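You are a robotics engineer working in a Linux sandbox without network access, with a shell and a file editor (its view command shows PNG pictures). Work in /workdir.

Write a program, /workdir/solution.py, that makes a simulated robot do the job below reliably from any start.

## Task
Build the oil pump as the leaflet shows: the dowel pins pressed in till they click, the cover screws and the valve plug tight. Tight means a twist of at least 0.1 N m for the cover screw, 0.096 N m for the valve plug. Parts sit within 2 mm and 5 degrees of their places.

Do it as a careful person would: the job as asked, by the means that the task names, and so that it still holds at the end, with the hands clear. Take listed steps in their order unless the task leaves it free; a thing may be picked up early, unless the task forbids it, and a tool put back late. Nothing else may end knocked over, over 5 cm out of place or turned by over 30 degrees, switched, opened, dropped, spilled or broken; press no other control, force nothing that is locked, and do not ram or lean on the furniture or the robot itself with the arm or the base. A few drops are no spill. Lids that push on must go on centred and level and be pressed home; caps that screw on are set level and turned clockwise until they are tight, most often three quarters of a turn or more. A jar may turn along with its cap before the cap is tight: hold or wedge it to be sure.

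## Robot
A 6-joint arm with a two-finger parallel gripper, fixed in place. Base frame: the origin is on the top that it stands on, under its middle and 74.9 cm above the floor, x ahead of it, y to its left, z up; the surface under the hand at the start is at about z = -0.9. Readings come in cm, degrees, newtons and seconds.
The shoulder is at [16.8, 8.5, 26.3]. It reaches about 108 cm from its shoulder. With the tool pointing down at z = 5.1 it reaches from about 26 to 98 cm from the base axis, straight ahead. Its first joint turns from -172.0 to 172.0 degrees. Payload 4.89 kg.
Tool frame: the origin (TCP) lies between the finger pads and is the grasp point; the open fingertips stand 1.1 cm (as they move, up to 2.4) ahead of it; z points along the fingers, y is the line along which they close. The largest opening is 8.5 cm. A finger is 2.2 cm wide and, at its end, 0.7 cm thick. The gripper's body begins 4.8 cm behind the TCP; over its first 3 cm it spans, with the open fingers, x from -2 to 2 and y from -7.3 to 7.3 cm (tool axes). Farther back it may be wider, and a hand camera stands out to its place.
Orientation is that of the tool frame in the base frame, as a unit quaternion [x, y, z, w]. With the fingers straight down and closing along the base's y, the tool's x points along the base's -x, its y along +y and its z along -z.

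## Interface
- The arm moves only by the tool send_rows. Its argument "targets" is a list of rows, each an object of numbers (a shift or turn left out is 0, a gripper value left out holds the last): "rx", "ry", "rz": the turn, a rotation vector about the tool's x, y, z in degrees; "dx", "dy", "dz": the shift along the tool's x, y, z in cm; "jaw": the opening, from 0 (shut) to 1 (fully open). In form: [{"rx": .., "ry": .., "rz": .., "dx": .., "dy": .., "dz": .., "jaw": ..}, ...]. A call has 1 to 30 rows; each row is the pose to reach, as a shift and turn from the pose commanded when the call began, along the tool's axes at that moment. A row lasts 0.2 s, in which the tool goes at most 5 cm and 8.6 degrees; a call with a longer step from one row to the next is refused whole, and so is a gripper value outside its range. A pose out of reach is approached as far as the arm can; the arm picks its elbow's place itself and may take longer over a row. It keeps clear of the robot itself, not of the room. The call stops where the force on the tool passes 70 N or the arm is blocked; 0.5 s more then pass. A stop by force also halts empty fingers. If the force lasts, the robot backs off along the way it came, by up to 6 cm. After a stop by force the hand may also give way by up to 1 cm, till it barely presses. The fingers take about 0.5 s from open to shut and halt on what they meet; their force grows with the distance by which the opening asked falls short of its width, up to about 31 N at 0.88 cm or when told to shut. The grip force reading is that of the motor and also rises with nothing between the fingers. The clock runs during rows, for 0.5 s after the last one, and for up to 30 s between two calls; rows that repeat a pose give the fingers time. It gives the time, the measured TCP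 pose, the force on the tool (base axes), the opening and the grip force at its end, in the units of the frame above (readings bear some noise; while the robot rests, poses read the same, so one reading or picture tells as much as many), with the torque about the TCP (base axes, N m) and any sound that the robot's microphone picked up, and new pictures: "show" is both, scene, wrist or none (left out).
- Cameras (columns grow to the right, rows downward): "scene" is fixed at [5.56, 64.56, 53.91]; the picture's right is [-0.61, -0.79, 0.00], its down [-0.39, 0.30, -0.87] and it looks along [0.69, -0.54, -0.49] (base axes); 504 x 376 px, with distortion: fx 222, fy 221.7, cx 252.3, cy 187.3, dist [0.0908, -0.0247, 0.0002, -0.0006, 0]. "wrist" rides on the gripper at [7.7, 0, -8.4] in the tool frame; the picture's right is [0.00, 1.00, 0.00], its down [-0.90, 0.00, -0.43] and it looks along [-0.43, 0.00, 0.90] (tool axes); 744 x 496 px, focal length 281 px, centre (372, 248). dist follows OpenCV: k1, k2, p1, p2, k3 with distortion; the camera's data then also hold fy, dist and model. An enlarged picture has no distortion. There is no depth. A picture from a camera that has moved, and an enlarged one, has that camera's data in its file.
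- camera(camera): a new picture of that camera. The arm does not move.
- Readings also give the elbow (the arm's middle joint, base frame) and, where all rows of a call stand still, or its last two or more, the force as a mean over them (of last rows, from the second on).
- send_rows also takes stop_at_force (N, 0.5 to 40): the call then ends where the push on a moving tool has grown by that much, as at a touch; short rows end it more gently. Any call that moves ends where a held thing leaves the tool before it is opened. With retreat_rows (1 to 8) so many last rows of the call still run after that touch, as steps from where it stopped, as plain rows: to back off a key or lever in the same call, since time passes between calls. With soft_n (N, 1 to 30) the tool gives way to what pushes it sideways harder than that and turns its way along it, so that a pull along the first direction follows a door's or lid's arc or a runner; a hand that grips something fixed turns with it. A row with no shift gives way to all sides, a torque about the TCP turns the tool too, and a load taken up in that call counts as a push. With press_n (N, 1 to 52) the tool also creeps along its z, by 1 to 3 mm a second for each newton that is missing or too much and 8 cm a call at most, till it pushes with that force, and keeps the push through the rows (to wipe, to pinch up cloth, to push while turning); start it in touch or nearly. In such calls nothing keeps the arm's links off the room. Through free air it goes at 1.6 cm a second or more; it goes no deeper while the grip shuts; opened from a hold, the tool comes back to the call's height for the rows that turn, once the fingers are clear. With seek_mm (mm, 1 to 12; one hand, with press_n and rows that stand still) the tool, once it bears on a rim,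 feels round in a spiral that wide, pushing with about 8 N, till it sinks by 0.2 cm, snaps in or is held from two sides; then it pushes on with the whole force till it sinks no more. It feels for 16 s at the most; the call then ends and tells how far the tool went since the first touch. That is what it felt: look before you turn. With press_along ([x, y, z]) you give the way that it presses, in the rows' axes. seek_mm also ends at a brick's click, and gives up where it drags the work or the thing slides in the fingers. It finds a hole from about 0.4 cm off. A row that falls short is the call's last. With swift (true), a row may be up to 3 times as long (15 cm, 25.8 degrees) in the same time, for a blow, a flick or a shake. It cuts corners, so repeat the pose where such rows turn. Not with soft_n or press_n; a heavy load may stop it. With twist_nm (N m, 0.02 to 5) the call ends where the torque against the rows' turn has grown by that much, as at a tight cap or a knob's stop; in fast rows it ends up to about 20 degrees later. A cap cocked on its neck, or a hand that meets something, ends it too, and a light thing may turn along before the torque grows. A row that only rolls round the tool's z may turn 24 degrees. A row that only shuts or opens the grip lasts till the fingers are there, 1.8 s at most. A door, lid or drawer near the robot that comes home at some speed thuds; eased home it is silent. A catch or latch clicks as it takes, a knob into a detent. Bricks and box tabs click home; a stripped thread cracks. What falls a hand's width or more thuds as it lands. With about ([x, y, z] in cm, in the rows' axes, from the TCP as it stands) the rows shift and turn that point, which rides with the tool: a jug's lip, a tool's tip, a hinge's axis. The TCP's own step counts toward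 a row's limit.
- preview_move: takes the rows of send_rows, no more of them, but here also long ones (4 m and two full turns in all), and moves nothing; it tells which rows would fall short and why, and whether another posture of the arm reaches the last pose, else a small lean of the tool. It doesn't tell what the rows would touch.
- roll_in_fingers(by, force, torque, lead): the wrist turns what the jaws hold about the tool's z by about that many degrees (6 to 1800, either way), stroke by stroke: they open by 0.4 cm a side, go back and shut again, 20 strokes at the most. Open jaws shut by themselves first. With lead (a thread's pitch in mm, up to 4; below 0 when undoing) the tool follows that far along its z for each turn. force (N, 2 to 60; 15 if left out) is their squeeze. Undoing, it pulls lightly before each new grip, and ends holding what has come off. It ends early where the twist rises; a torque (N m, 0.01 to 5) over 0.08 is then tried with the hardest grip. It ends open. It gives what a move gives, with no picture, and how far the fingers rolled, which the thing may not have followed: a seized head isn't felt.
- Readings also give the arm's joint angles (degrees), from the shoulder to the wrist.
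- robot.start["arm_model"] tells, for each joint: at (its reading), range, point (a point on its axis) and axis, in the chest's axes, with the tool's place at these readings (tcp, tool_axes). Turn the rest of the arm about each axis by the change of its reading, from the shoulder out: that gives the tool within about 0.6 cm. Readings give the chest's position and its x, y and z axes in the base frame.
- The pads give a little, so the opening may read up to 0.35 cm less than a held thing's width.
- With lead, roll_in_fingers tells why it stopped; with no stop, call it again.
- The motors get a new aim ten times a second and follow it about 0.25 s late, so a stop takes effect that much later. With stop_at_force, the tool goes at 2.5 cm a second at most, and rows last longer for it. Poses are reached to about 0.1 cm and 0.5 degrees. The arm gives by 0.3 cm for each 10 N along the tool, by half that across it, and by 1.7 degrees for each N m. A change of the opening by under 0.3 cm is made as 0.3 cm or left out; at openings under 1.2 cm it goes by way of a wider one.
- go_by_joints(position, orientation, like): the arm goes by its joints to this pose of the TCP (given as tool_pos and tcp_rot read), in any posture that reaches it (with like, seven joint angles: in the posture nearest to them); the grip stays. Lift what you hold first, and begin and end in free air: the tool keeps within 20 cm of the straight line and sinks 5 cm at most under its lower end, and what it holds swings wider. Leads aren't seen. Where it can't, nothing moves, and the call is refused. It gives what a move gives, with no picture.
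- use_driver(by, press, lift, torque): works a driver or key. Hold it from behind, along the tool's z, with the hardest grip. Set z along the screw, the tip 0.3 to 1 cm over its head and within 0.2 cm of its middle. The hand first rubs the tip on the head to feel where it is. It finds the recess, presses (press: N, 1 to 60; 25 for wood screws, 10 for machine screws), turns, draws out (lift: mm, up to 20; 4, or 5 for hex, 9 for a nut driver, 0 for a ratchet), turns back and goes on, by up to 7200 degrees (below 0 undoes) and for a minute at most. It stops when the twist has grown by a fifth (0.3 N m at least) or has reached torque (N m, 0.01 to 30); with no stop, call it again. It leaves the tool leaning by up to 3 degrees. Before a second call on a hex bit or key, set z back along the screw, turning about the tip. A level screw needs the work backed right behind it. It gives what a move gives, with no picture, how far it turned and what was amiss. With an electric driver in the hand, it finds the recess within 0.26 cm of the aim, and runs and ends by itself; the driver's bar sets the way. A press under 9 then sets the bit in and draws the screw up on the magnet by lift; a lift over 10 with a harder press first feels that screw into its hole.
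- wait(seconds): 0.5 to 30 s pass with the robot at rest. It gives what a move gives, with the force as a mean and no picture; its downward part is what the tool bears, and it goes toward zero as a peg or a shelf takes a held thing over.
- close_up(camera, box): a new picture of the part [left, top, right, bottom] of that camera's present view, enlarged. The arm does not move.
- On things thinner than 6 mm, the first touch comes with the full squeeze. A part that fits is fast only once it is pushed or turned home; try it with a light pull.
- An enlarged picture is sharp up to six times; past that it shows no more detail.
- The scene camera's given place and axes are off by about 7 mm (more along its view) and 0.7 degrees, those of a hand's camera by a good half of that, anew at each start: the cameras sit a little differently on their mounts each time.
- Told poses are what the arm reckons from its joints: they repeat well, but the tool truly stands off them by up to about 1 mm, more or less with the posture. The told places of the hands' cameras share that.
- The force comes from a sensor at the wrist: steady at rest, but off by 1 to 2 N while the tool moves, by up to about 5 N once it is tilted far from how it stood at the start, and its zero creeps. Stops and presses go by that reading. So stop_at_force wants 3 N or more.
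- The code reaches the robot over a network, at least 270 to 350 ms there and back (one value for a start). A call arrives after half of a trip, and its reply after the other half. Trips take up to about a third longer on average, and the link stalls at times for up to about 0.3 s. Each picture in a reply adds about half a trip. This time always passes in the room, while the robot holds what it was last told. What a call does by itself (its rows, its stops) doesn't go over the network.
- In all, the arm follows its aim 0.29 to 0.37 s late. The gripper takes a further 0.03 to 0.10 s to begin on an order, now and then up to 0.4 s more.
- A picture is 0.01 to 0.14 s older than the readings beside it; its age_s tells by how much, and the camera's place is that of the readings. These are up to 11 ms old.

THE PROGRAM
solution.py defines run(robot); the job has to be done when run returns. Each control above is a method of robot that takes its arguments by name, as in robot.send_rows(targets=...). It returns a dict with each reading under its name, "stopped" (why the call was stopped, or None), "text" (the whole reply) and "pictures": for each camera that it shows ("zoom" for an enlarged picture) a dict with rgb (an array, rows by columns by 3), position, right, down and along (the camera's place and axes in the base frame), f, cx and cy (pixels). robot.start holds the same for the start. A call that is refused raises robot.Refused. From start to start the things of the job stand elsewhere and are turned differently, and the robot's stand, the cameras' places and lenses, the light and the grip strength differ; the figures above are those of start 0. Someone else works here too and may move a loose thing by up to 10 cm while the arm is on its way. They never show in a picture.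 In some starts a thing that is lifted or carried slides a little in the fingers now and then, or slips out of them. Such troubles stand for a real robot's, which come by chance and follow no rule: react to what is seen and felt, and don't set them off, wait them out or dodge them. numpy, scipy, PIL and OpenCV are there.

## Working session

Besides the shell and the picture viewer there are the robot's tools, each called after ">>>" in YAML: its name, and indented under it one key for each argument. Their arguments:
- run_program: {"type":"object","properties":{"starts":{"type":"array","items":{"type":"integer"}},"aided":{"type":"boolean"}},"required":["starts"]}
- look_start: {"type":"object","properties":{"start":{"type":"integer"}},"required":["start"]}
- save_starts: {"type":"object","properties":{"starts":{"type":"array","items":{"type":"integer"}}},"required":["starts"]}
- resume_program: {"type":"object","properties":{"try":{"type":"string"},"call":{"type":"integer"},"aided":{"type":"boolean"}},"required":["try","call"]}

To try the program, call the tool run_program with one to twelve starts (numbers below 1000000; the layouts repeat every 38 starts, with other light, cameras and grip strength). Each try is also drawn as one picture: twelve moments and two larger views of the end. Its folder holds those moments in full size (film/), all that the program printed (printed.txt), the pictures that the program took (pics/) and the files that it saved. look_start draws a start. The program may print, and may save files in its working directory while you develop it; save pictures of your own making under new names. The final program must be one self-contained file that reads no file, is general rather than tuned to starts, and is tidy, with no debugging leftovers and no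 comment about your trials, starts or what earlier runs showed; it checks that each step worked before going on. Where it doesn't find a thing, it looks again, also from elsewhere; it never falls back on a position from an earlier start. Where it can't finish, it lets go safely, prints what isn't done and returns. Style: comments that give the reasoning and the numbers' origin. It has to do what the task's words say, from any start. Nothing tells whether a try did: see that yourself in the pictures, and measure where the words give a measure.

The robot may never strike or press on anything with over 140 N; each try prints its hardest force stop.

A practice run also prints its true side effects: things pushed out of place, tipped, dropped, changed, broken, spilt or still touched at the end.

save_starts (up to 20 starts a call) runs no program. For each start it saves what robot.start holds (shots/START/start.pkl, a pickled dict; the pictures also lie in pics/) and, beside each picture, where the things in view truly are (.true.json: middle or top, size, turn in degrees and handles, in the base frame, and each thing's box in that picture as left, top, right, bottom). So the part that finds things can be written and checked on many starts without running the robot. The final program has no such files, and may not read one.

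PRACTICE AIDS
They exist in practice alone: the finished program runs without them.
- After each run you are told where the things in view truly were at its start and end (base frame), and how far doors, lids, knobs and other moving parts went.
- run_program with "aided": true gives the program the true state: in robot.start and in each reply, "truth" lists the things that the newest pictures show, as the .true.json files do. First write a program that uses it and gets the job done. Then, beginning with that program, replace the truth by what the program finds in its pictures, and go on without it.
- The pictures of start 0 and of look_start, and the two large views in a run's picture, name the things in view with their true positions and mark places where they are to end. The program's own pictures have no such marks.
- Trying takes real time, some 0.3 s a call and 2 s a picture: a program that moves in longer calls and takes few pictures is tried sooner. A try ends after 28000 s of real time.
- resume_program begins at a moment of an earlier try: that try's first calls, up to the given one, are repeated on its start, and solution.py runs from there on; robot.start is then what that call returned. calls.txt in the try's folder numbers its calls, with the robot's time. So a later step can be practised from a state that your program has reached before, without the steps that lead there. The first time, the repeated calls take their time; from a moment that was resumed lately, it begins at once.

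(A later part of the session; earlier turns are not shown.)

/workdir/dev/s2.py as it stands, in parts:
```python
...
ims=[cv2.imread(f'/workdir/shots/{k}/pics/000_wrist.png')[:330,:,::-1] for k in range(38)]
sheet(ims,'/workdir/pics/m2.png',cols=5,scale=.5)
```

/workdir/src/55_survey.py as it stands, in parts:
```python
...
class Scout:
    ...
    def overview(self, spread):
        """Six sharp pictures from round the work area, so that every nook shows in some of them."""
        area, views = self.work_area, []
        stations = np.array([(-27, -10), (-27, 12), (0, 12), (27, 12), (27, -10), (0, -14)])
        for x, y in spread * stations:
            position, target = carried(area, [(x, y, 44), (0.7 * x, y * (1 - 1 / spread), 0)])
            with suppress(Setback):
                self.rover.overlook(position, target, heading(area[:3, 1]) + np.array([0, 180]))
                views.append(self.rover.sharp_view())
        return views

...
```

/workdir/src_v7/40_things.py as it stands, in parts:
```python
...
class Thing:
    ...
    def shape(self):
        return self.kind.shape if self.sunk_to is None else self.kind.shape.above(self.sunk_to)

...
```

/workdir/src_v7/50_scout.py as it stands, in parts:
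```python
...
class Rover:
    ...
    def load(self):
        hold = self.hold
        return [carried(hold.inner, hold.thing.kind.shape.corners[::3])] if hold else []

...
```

View /workdir/pics/m.png

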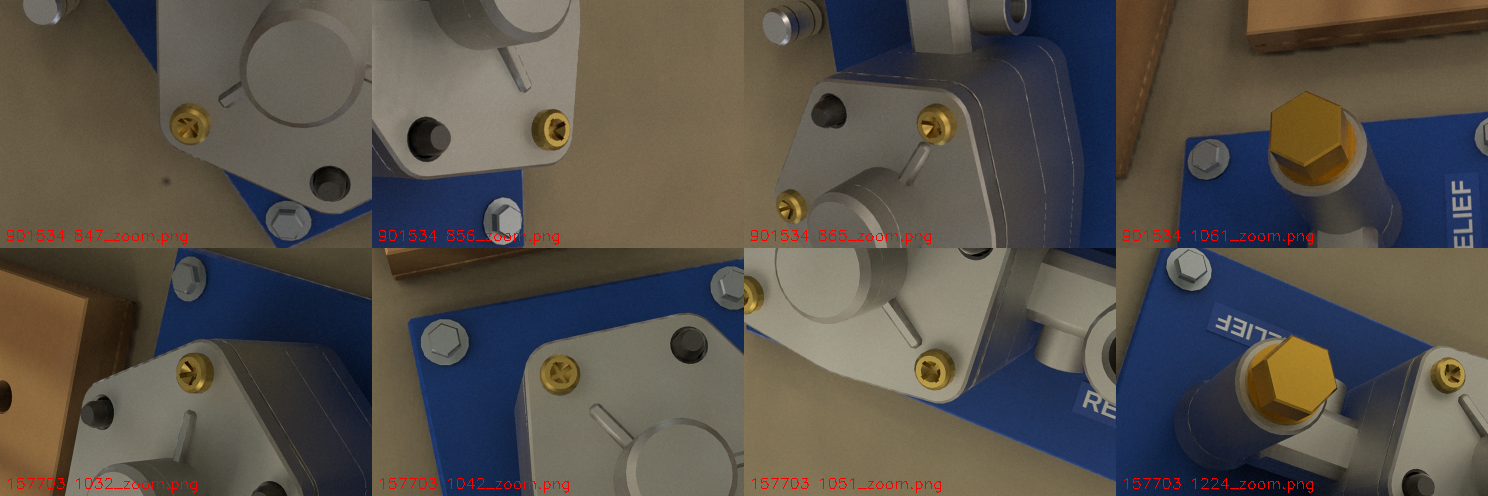

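>>> run_program:
  starts: [722724,183687,924166,701105,975604,929009,232530,297540,485373,775411,228340,135385]

```text
start 722724: the program ran to its end; ended at 1836 s after 861 calls; force stops 0; side effects: none; picture: runs/061_start722724/film.png
truly, at the start (base frame, cm): outer rotor middle [32.3, -25.1, 3.9], turned 33.0 degrees; inner rotor middle [58.5, 3.5, 2.7], turned 35.0 degrees; pump cover middle [39.8, -7.7, 1.3], turned -112.0 degrees; relief plunger middle [62.8, -28.0, 0.8], turned -37.0 degrees; relief spring middle [62.9, -23.3, 0.9], turned -93.0 degrees; dowel pin middle [69.2, -25.8, 0.2], turned -69.0 degrees; dowel pin middle [90.2, -22.2, 0.2], turned -133.0 degrees; cover screw middle [57.0, -23.2, 0.2], turned 138.0 degrees; valve plug middle [95.4, -8.9, 0.9], turned -82.0 degrees; rotor block middle [36.0, -24.3, 1.3], turned 13.0 degrees
truly, at the end (base frame, cm): pump cover middle [55.8, -13.8, 7.3], turned 3.0 degrees; dowel pin middle [59.0, -12.6, 5.9], turned 15.0 degrees; dowel pin middle [52.5, -13.0, 5.9], turned 137.0 degrees; cover screw middle [55.6, -10.5, 5.8], turned 21.0 degrees; cover screw middle [59.1, -16.3, 5.8], turned -89.0 degrees; cover screw middle [52.8, -16.7, 5.8], turned -118.0 degrees; valve plug middle [63.9, -13.8, 6.9], turned -116.0 degrees; screw block middle [81.1, -13.8, 0.7], turned 3.0 degrees; stubby screwdriver middle [69.7, 4.1, 5.4], turned 100.0 degrees; screwdriver stand middle [69.8, 3.7, 1.9], turned 4.0 degrees; rotor block middle [36.0, -24.3, 1.3], turned 13.0 degrees
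The pump is built.

start 183687: the program ran to its end; ended at 1865 s after 862 calls; force stops 0; side effects: none; picture: runs/061_start183687/film.png
truly, at the start (base frame, cm): outer rotor middle [82.2, 49.5, 4.0], turned -161.0 degrees; inner rotor middle [58.0, 22.3, 2.8], turned 61.0 degrees; pump cover middle [79.8, 25.6, 1.4], turned 87.0 degrees; relief plunger middle [45.0, 59.6, 0.9], turned 105.0 degrees; relief spring middle [30.1, 27.1, 1.0], turned 1.0 degrees; dowel pin middle [53.7, 27.4, 0.3], turned 180.0 degrees; dowel pin middle [46.2, 43.8, 1.1], turned 33.0 degrees; cover screw middle [25.6, 56.6, 0.3], turned 81.0 degrees; cover screw middle [64.0, 56.4, 0.3], turned 11.0 degrees; cover screw middle [45.9, 55.9, 0.3], turned 69.0 degrees; valve plug middle [15.3, 53.8, 1.0], turned 129.0 degrees; stubby screwdriver middle [38.5, 29.0, 5.6], turned -90.0 degrees; leaflet middle [42.9, 5.8, 13.2], turned 171.0 degrees; screwdriver stand middle [38.5, 29.3, 2.0], turned 175.0 degrees; screw block middle [32.4, 44.1, 0.8], turned 177.0 degrees; rotor block middle [78.4, 49.6, 1.4], turned 179.0 degrees
truly, at the end (base frame, cm): pump cover middle [57.5, 41.0, 7.4], turned 177.0 degrees; dowel pin middle [60.7, 39.9, 6.1], turned -61.0 degrees; dowel pin middle [54.2, 40.3, 6.1], turned 80.0 degrees; cover screw middle [57.3, 37.8, 5.9], turned 177.0 degrees; cover screw middle [54.6, 44.0, 5.9], turned 50.0 degrees; cover screw middle [60.8, 43.6, 5.9], turned 76.0 degrees; valve plug middle [49.5, 42.1, 7.0], turned 116.0 degrees; stubby screwdriver middle [38.4, 28.9, 5.6], turned -93.0 degrees; screwdriver stand middle [38.4, 29.3, 2.0], turned 175.0 degrees; screw block middle [32.4, 44.1, 0.8], turned 177.0 degrees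; rotor block middle [78.4, 49.6, 1.4], turned 179.0 degrees; leaflet middle [42.9, 5.8, 13.2], turned 171.0 degrees
The pump is built.

start 924166: the program ran to its end; ended at 1923 s after 875 calls; force stops 0; side effects: none; picture: runs/061_start924166/film.png
truly, at the start (base frame, cm): outer rotor middle [39.8, -6.1, 3.3], turned -38.0 degrees; inner rotor middle [47.7, -24.8, 2.1], turned -53.0 degrees; pump cover middle [52.3, 6.9, 0.7], turned -146.0 degrees; relief plunger middle [83.3, -51.0, 0.2], turned 88.0 degrees; relief spring middle [90.9, -24.3, 0.3], turned -116.0 degrees; dowel pin middle [62.2, -18.6, 0.4], turned -119.0 degrees; cover screw middle [73.6, -13.2, -0.4], turned 154.0 degrees; cover screw middle [69.8, -13.3, -0.4], turned 109.0 degrees; cover screw middle [50.1, -35.3, -0.4], turned -86.0 degrees; valve plug middle [64.2, -52.4, 0.3], turned 167.0 degrees; leaflet middle [81.0, 8.6, 12.5], turned -50.0 degrees; assembly lube tub middle [47.9, 46.5, 4.1], turned -35.0 degrees; rotor block middle [41.8, -9.3, 0.7], turned -58.0 degrees
truly, at the end (base frame, cm): pump cover middle [54.9, -19.4, 6.7], turned -42.0 degrees; dowel pin middle [57.9, -21.0, 5.4], turned 7.0 degrees; dowel pin middle [53.1, -16.5, 5.4], turned 125.0 degrees; cover screw middle [57.0, -17.1, 5.2], turned 43.0 degrees; cover screw middle [55.2, -23.6, 5.2], turned -129.0 degrees; cover screw middle [50.7, -19.4, 5.2], turned -121.0 degrees; valve plug middle [60.4, -25.3, 6.3], turned -162.0 degrees; stubby screwdriver middle [76.5, -23.5, 4.8], turned 52.0 degrees; screwdriver stand middle [76.3, -23.8, 1.3], turned -42.0 degrees; screw block middle [72.4, -37.7, 0.1], turned -43.0 degrees; rotor block middle [41.8, -9.3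, 0.7], turned -58.0 degrees; leaflet middle [81.0, 8.6, 12.5], turned -50.0 degrees
The pump is built.

start 701105: the program ran to its end; ended at 1843 s after 863 calls; force stops 0; side effects: none; picture: runs/061_start701105/film.png
truly, at the start (base frame, cm): outer rotor middle [81.7, -28.4, 3.5], turned 124.0 degrees; inner rotor middle [59.7, -6.0, 1.4], turned -154.0 degrees; pump cover middle [54.8, -28.1, 0.9], turned 34.0 degrees; relief plunger middle [61.5, 1.4, 0.1], turned -139.0 degrees; relief spring middle [40.1, -0.1, 0.5], turned -167.0 degrees; dowel pin middle [43.8, 5.4, -0.2], turned 90.0 degrees; dowel pin middle [70.6, 0.5, -0.2], turned 0.0 degrees; cover screw middle [32.1, 13.1, -0.2], turned 117.0 degrees; cover screw middle [54.1, -14.4, -0.2], turned 158.0 degrees; valve plug middle [52.2, 25.0, 0.5], turned 89.0 degrees; leaflet middle [35.6, -33.1, 12.7], turned 131.0 degrees; stubby screwdriver middle [44.8, -9.3, 5.0], turned -139.0 degrees; screwdriver stand middle [45.1, -9.1, 1.5], turned 126.0 degrees
truly, at the end (base frame, cm): pump cover middle [67.3, -11.5, 6.9], turned 129.0 degrees; dowel pin middle [68.7, -14.5, 5.6], turned -87.0 degrees; dowel pin middle [64.6, -9.5, 5.6], turned 129.0 degrees; cover screw middle [64.9, -13.4, 5.4], turned 170.0 degrees; cover screw middle [71.5, -12.1, 5.4], turned -119.0 degrees; cover screw middle [67.5, -7.2, 5.4], turned 41.0 degrees; valve plug middle [62.7, -4.8, 6.5], turned 69.0 degrees; stubby screwdriver middle [44.7, -9.2, 5.0], turned -139.0 degrees; screw block middle [52.6, 9.2, 0.3], turned 129.0 degrees; rotor block middle [80.8, -24.7, 0.9], turned 104.0 degrees; screwdriver stand middle [45.0, -9.0, 1.5], turned 126.0 degrees
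The pump is built.

start 975604: the program ran to its end; ended at 1916 s after 886 calls; force stops 0; side effects: none; picture: runs/061_start975604/film.png
truly, at the start (base frame, cm): outer rotor middle [83.0, -8.6, 3.2], turned 143.0 degrees; inner rotor middle [50.6, -6.5, 2.0], turned 54.0 degrees; pump cover middle [61.3, -25.1, 0.6], turned -49.0 degrees; relief plunger middle [63.6, 8.4, 0.2], turned 82.0 degrees; dowel pin middle [55.3, 28.7, -0.4], turned -76.0 degrees; dowel pin middle [48.0, 28.5, -0.4], turned -175.0 degrees; cover screw middle [66.7, 6.6, -0.4], turned 123.0 degrees; cover screw middle [58.2, 15.4, -0.4], turned -40.0 degrees; cover screw middle [64.4, 20.7, -0.4], turned 109.0 degrees; valve plug middle [53.5, -9.9, 0.2], turned 15.0 degrees; screw block middle [48.5, 13.7, 0.0], turned 131.0 degrees; stubby screwdriver middle [39.8, -4.6, 4.8], turned -134.0 degrees; screwdriver stand middle [40.0, -4.3, 1.3], turned 131.0 degrees
truly, at the end (base frame, cm): pump cover middle [63.8, -6.5, 6.6], turned 131.0 degrees; dowel pin middle [60.9, -4.6, 5.3], turned 131.0 degrees; dowel pin middle [65.2, -9.5, 5.3], turned -61.0 degrees; cover screw middle [61.3, -8.6, 5.2], turned -89.0 degrees; cover screw middle [67.9, -7.0, 5.2], turned 11.0 degrees; cover screw middle [63.8, -2.3, 5.2], turned 32.0 degrees; valve plug middle [58.9, 0.0, 6.2], turned 10.0 degrees; rotor block middle [80.9, -5.4, 0.6], turned 123.0 degrees; stubby screwdriver middle [39.6, -4.6, 4.8], turned -135.0 degrees; screw block middle [48.5, 13.7, 0.0], turned 131.0 degrees; screwdriver stand middle [39.9, -4.3, 1.3], turned 131.0 degrees; leaflet middle [30.3, -21.7, 12.4], turned 138.0 degrees
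The pump is built.

start 929009: the program ran to its end; ended at 1858 s after 885 calls; force stops 0; side effects: none; picture: runs/061_start929009/film.png
truly, at the start (base frame, cm): outer rotor middle [81.2, -26.1, 3.6], turned 156.0 degrees; inner rotor middle [88.8, -20.7, 2.4], turned 110.0 degrees; pump cover middle [60.3, -26.5, 0.9], turned 26.0 degrees; relief plunger middle [59.8, -6.1, 1.3], turned -52.0 degrees; relief spring middle [63.6, 12.6, 0.5], turned -139.0 degrees; dowel pin middle [60.7, 14.7, -0.1], turned -65.0 degrees; cover screw middle [38.9, 0.7, -0.1], turned -158.0 degrees; cover screw middle [55.0, 19.9, -0.1], turned 135.0 degrees; cover screw middle [36.1, 20.6, -0.1], turned 64.0 degrees; valve plug middle [72.6, 5.5, 0.5], turned 109.0 degrees; stubby screwdriver middle [49.2, -15.4, 5.1], turned -171.0 degrees; leaflet middle [41.4, -38.5, 12.8], turned 137.0 degrees; screwdriver stand middle [49.5, -15.3, 1.6], turned 94.0 degrees; rotor block middle [78.4, -23.5, 0.9], turned 136.0 degrees; screw block middle [50.2, 10.2, 0.3], turned 130.0 degrees
truly, at the end (base frame, cm): pump cover middle [65.2, -10.1, 6.9], turned 130.0 degrees; dowel pin middle [66.7, -13.2, 5.7], turned -75.0 degrees; dowel pin middle [62.5, -8.2, 5.7], turned 146.0 degrees; cover screw middle [65.4, -6.0, 5.5], turned 45.0 degrees; cover screw middle [69.4, -10.7, 5.5], turned 9.0 degrees; cover screw middle [62.8, -12.2, 5.5], turned -64.0 degrees; valve plug middle [60.5, -3.6, 6.6], turned -170.0 degrees; stubby screwdriver middle [49.1, -15.2, 5.1], turned -164.0 degrees; screwdriver stand middle [49.4, -15.2, 1.6], turned 94.0 degrees; rotor block middle [78.4, -23.5, 0.9], turned 136.0 degrees; screw block middle [50.2, 10.2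, 0.3], turned 130.0 degrees
The pump is built.

start 232530: the program ran to its end; ended at 2285 s after 1154 calls; force stops 0; side effects: none; picture: runs/061_start232530/film.png
truly, at the start (base frame, cm): outer rotor middle [79.3, -29.5, 4.0], turned 177.0 degrees; inner rotor middle [57.2, 7.4, 2.8], turned 91.0 degrees; pump cover middle [54.2, -27.3, 1.4], turned -34.0 degrees; relief plunger middle [59.6, -7.5, 1.7], turned -24.0 degrees; relief spring middle [67.3, -5.4, 1.0], turned 109.0 degrees; dowel pin middle [52.2, -18.0, 0.3], turned -50.0 degrees; cover screw middle [52.0, -3.2, 0.3], turned -102.0 degrees; cover screw middle [71.0, -9.2, 0.3], turned -23.0 degrees; cover screw middle [68.0, 9.3, 0.3], turned 83.0 degrees; valve plug middle [59.6, 17.7, 1.0], turned -65.0 degrees; stubby screwdriver middle [42.7, -14.5, 5.5], turned -126.0 degrees; screwdriver stand middle [42.9, -14.2, 2.0], turned 139.0 degrees; leaflet middle [28.2, -36.3, 13.2], turned 127.0 degrees; screw block middle [42.9, 5.1, 0.8], turned 136.0 degrees; rotor block middle [75.8, -28.0, 1.4], turned 157.0 degrees
truly, at the end (base frame, cm): pump cover middle [60.0, -13.7, 7.4], turned 136.0 degrees; dowel pin middle [61.7, -16.6, 6.0], turned 9.0 degrees; dowel pin middle [57.0, -12.0, 6.1], turned 136.0 degrees; cover screw middle [64.2, -13.8, 5.9], turned -137.0 degrees; cover screw middle [57.8, -16.0, 5.9], turned -92.0 degrees; cover screw middle [59.7, -9.5, 5.9], turned 40.0 degrees; valve plug middle [54.6, -7.6, 7.0], turned 16.0 degrees; stubby screwdriver middle [43.1, -13.8, 5.5], turned 52.0 degrees; screwdriver stand middle [42.9, -14.2, 2.0], turned 139.0 degrees; screw block middle [42.9, 5.1, 0.8], turned 136.0 degrees; rotor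 block middle [75.8, -28.0, 1.4], turned 157.0 degrees
dowel pin 2: a move ended early: stopped in row 11: the held thing left the tool; the commanded pose is now the measured one
tightening the cover screws: a move ended early: stopped in row 11: the held thing left the tool; the commanded pose is now the measured one
The pump is built.

start 297540: the program ran to its end; ended at 1942 s after 959 calls; force stops 0; side effects: none; picture: runs/061_start297540/film.png
truly, at the start (base frame, cm): outer rotor middle [73.5, -29.0, 4.0], turned 143.0 degrees; inner rotor middle [46.1, -8.0, 2.8], turned -87.0 degrees; pump cover middle [58.0, -32.4, 1.3], turned 138.0 degrees; relief plunger middle [30.5, 8.3, 0.9], turned -161.0 degrees; relief spring middle [40.3, 1.8, 0.9], turned 131.0 degrees; dowel pin middle [60.7, 2.5, 0.3], turned -45.0 degrees; dowel pin middle [64.7, -8.9, 0.8], turned 41.0 degrees; cover screw middle [55.8, 28.5, 0.3], turned 174.0 degrees; cover screw middle [31.1, 21.6, 0.3], turned -179.0 degrees; cover screw middle [28.3, 19.6, 0.3], turned 87.0 degrees; valve plug middle [53.3, 16.6, 0.9], turned -84.0 degrees; stubby screwdriver middle [33.5, -3.5, 5.5], turned -123.0 degrees; screwdriver stand middle [33.7, -3.2, 2.0], turned 142.0 degrees; screw block middle [42.2, 9.2, 0.7], turned 130.0 degrees; leaflet middle [32.7, -36.0, 13.1], turned 143.0 degrees
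truly, at the end (base frame, cm): pump cover middle [57.3, -11.2, 7.3], turned 130.0 degrees; dowel pin middle [58.8, -14.2, 6.0], turned -121.0 degrees; dowel pin middle [54.5, -9.2, 6.0], turned -49.0 degrees; cover screw middle [57.5, -7.0, 5.9], turned -65.0 degrees; cover screw middle [61.5, -11.7, 5.9], turned -41.0 degrees; cover screw middle [54.9, -13.2, 5.9], turned -147.0 degrees; valve plug middle [52.6, -4.6, 7.0], turned 10.0 degrees; stubby screwdriver middle [33.3, -3.3, 5.5], turned -122.0 degrees; screw block middle [42.2, 9.2, 0.7], turned 130.0 degrees; rotor block middle [71.4, -25.8, 1.3], turned 123.0 degrees; screwdriver stand middle [33.4, -3.1, 2.0], turned 142.0 degrees; leaflet middle [32.7, -36.0, 13.1], turned 143.0 degrees
setting cover screw 3: a move ended early: stopped in row 19: the held thing left the tool; the commanded pose is now the measured one
The pump is built.

start 485373: the program ran to its end; ended at 1993 s after 994 calls; force stops 0; side effects: none; picture: runs/061_start485373/film.png
truly, at the start (base frame, cm): outer rotor middle [44.6, -77.7, 3.5], turned 106.0 degrees; inner rotor middle [55.0, -54.9, 0.6], turned -52.0 degrees; pump cover middle [26.8, -60.6, 0.8], turned 99.0 degrees; relief plunger middle [49.5, -54.5, 1.2], turned -22.0 degrees; dowel pin middle [43.5, -46.4, 0.6], turned 26.0 degrees; dowel pin middle [49.2, -14.2, -0.2], turned 46.0 degrees; cover screw middle [55.7, -22.8, -0.2], turned 11.0 degrees; cover screw middle [38.6, -48.6, 0.2], turned 130.0 degrees; cover screw middle [67.1, -25.5, -0.2], turned 103.0 degrees; valve plug middle [36.5, -24.3, 0.4], turned -44.0 degrees; screw block middle [46.2, -28.0, 0.2], turned 91.0 degrees; stubby screwdriver middle [30.3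, -35.6, 5.0], turned -175.0 degrees; screwdriver stand middle [30.7, -35.5, 1.5], turned 90.0 degrees
truly, at the end (base frame, cm): pump cover middle [44.9, -53.4, 6.8], turned 91.0 degrees; dowel pin middle [44.0, -56.6, 5.5], turned -158.0 degrees; dowel pin middle [44.0, -50.1, 5.5], turned 114.0 degrees; cover screw middle [47.7, -56.4, 5.4], turned -154.0 degrees; cover screw middle [41.7, -53.4, 5.4], turned -125.0 degrees; cover screw middle [47.7, -50.2, 5.4], turned -5.0 degrees; valve plug middle [45.4, -45.2, 6.5], turned -29.0 degrees; stubby screwdriver middle [30.4, -35.4, 5.0], turned 177.0 degrees; screw block middle [46.2, -28.0, 0.2], turned 91.0 degrees; screwdriver stand middle [30.7, -35.3, 1.5], turned 90.0 degrees; rotor block middle [44.9, -73.9, 0.8], turned 86.0 degrees
dowel pin 2: the jaws did not close on the dowel pin
the relief plunger: the relief plunger is no longer seen in its place
The pump is built.

start 775411: the program ran to its end; ended at 2065 s after 936 calls; force stops 0; side effects: none; picture: runs/061_start775411/film.png
truly, at the start (base frame, cm): outer rotor middle [77.1, -25.2, 3.7], turned 159.0 degrees; inner rotor middle [46.7, -12.5, 2.5], turned -11.0 degrees; pump cover middle [62.6, -30.2, 1.1], turned -121.0 degrees; relief plunger middle [60.3, 16.8, 0.6], turned -48.0 degrees; relief spring middle [57.4, 21.9, 0.7], turned 53.0 degrees; dowel pin middle [55.4, -17.5, 0.0], turned 164.0 degrees; dowel pin middle [60.7, 7.9, 0.0], turned 124.0 degrees; cover screw middle [78.0, -15.7, 0.0], turned -81.0 degrees; valve plug middle [73.0, -3.7, 0.7], turned 138.0 degrees; screw block middle [43.2, 9.2, 0.5], turned 136.0 degrees
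truly, at the end (base frame, cm): pump cover middle [60.3, -9.4, 7.1], turned 136.0 degrees; dowel pin middle [57.3, -7.8, 5.8], turned 88.0 degrees; dowel pin middle [62.1, -12.3, 5.7], turned -119.0 degrees; cover screw middle [64.5, -9.5, 5.6], turned 66.0 degrees; cover screw middle [58.2, -11.7, 5.6], turned -128.0 degrees; cover screw middle [60.0, -5.2, 5.6], turned 19.0 degrees; valve plug middle [54.9, -3.4, 6.7], turned 137.0 degrees; stubby screwdriver middle [39.6, -8.1, 5.2], turned -129.0 degrees; screwdriver stand middle [39.8, -7.9, 1.7], turned 136.0 degrees; rotor block middle [74.2, -22.7, 1.1], turned 139.0 degrees; screw block middle [43.2, 9.2, 0.5], turned 136.0 degrees; leaflet middle [36.7, -36.9, 12.9], turned 155.0 degrees
The pump is built.

start 228340: the program ran to its end; ended at 1823 s after 863 calls; force stops 0; side effects: none; picture: runs/061_start228340/film.png
truly, at the start (base frame, cm): inner rotor middle [87.3, 0.1, 2.4], turned -50.0 degrees; pump cover middle [71.8, -25.0, 1.0], turned -19.0 degrees; relief plunger middle [36.2, -1.8, 0.6], turned 11.0 degrees; relief spring middle [68.6, 11.1, 0.6], turned 13.0 degrees; dowel pin middle [51.8, -13.8, 0.0], turned 49.0 degrees; cover screw middle [32.4, -8.0, 0.0], turned -139.0 degrees; cover screw middle [68.2, 5.1, 0.0], turned 120.0 degrees; leaflet middle [38.9, -36.4, 12.8], turned 124.0 degrees; stubby screwdriver middle [43.4, -10.0, 5.2], turned -125.0 degrees; screwdriver stand middle [43.6, -9.7, 1.7], turned 141.0 degrees
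truly, at the end (base frame, cm): pump cover middle [65.0, -9.5, 7.0], turned 134.0 degrees; dowel pin middle [62.1, -7.8, 5.7], turned 159.0 degrees; dowel pin middle [66.7, -12.4, 5.7], turned -150.0 degrees; cover screw middle [62.8, -11.7, 5.5], turned -98.0 degrees; cover screw middle [69.2, -9.7, 5.5], turned -88.0 degrees; cover screw middle [64.9, -5.3, 5.5], turned 110.0 degrees; valve plug middle [59.9, -3.2, 6.6], turned 14.0 degrees; rotor block middle [81.5, -5.9, 1.0], turned 97.0 degrees; stubby screwdriver middle [43.4, -10.0, 5.2], turned -123.0 degrees; screw block middle [48.6, 9.8, 0.4], turned 134.0 degrees; screwdriver stand middle [43.6, -9.7, 1.7], turned 141.0 degrees
The pump is built.

start 135385: the program ran to its end; ended at 2015 s after 970 calls; force stops 0; side effects: none; picture: runs/061_start135385/film.png
truly, at the start (base frame, cm): outer rotor middle [63.8, -73.5, 3.3], turned 129.0 degrees; inner rotor middle [55.2, -53.0, 1.6], turned -102.0 degrees; pump cover middle [41.8, -65.9, 0.7], turned 69.0 degrees; relief plunger middle [38.0, -53.0, 0.3], turned -30.0 degrees; relief spring middle [36.9, -13.8, 0.3], turned -85.0 degrees; dowel pin middle [33.3, -57.8, -0.3], turned 144.0 degrees; dowel pin middle [58.2, -42.4, -0.3], turned -93.0 degrees; cover screw middle [61.6, -45.4, -0.3], turned 73.0 degrees; cover screw middle [37.9, -33.8, -0.3], turned 101.0 degrees; valve plug middle [54.1, -48.1, 1.1], turned -67.0 degrees; screw block middle [47.7, -24.9, 0.1], turned 95.0 degrees
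truly, at the end (base frame, cm): pump cover middle [48.5, -50.3, 6.7], turned 95.0 degrees; dowel pin middle [47.3, -47.1, 5.4], turned 111.0 degrees; dowel pin middle [48.0, -53.6, 5.4], turned -95.0 degrees; cover screw middle [45.4, -50.6, 5.3], turned 171.0 degrees; cover screw middle [51.6, -53.1, 5.3], turned 33.0 degrees; cover screw middle [51.0, -46.9, 5.3], turned -36.0 degrees; valve plug middle [48.4, -42.2, 6.3], turned -85.0 degrees; stubby screwdriver middle [33.9, -43.5, 4.9], turned 170.0 degrees; screwdriver stand middle [34.2, -43.6, 1.4], turned 74.0 degrees; leaflet middle [15.6, -52.6, 12.5], turned 102.0 degrees; screw block middle [47.7, -24.9, 0.1], turned 95.0 degrees; rotor block middle [62.5, -69.9, 0.7], turned 109.0 degrees
the inner rotor: the inner rotor is no longer seen in its place
The pump is built.
```

```bash
cd /workdir && python3 - <<'E'
import cv2,glob,numpy as np,os,json
out=[]
for r in sorted(glob.glob('runs/061_*')):
    im=cv2.imread(r+'/film.png'); h,w=im.shape[:2]
    o=cv2.resize(im[600:,640:],(512,320)); cv2.putText(o,r[14:],(5,310),0,.8,(0,0,255),2); out.append(o)
cv2.imwrite('pics/m2.png',np.vstack([np.hstack(out[i:i+3]) for i in range(0,12,3)]))
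# driver seen from round about
out=[]
for s,c,yaw in (('061_start183687',(38.5,29.3,7.6),-90),('061_start701105',(45.1,-9.1,7.1),-139),('060_start971039',(64.6,11.8,7.2),81),('060_start432793',(32.6,-37.8,6.8),-179),('061_start924166',(76.3,-23.8,6.9),52)):
    for f in glob.glob(f'runs/{s}/pics/*_zoom.png'):
        p=json.load(open(f[:-4]+'.json')); e=np.array(p['position']); R=np.array([p['right'],p['down'],p['along']])
        q=R@(np.array(c)-e)
        if q[2]<5: continue
        u,v=p['cx']+p['f']*q[0]/q[2],p['cy']+p['f']*q[1]/q[2]; sc=p['f']/q[2]
        d=e-c; zen=np.degrees(np.arccos(d[2]/np.linalg.norm(d)))
        if abs(u-372)<120 and abs(v-248)<90 and sc>30 and zen>25:
            az=(np.degrees(np.arctan2(d[1],d[0]))-yaw)%360
            im=cv2.imread(f); k=int(4.5*sc); o=cv2.resize(cv2.getRectSubPix(im,(2*k,2*k),(u,v)),(250,250)); o=(255*(o/255.)**.7).astype(np.uint8)
            cv2.putText(o,f'{az:.0f}',(5,240),0,.7,(0,255,0),2); out.append((az,o))
out=[o for _,o in sorted(out,key=lambda x:x[0])]; print(len(out))
idx=np.linspace(0,len(out)-1,18).astype(int); out=[out[i] for i in idx]
cv2.imwrite('pics/m.png',np.vstack([np.hstack(out[i:i+6]) for i in range(0,18,6)]))
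E
```

```text
35
```

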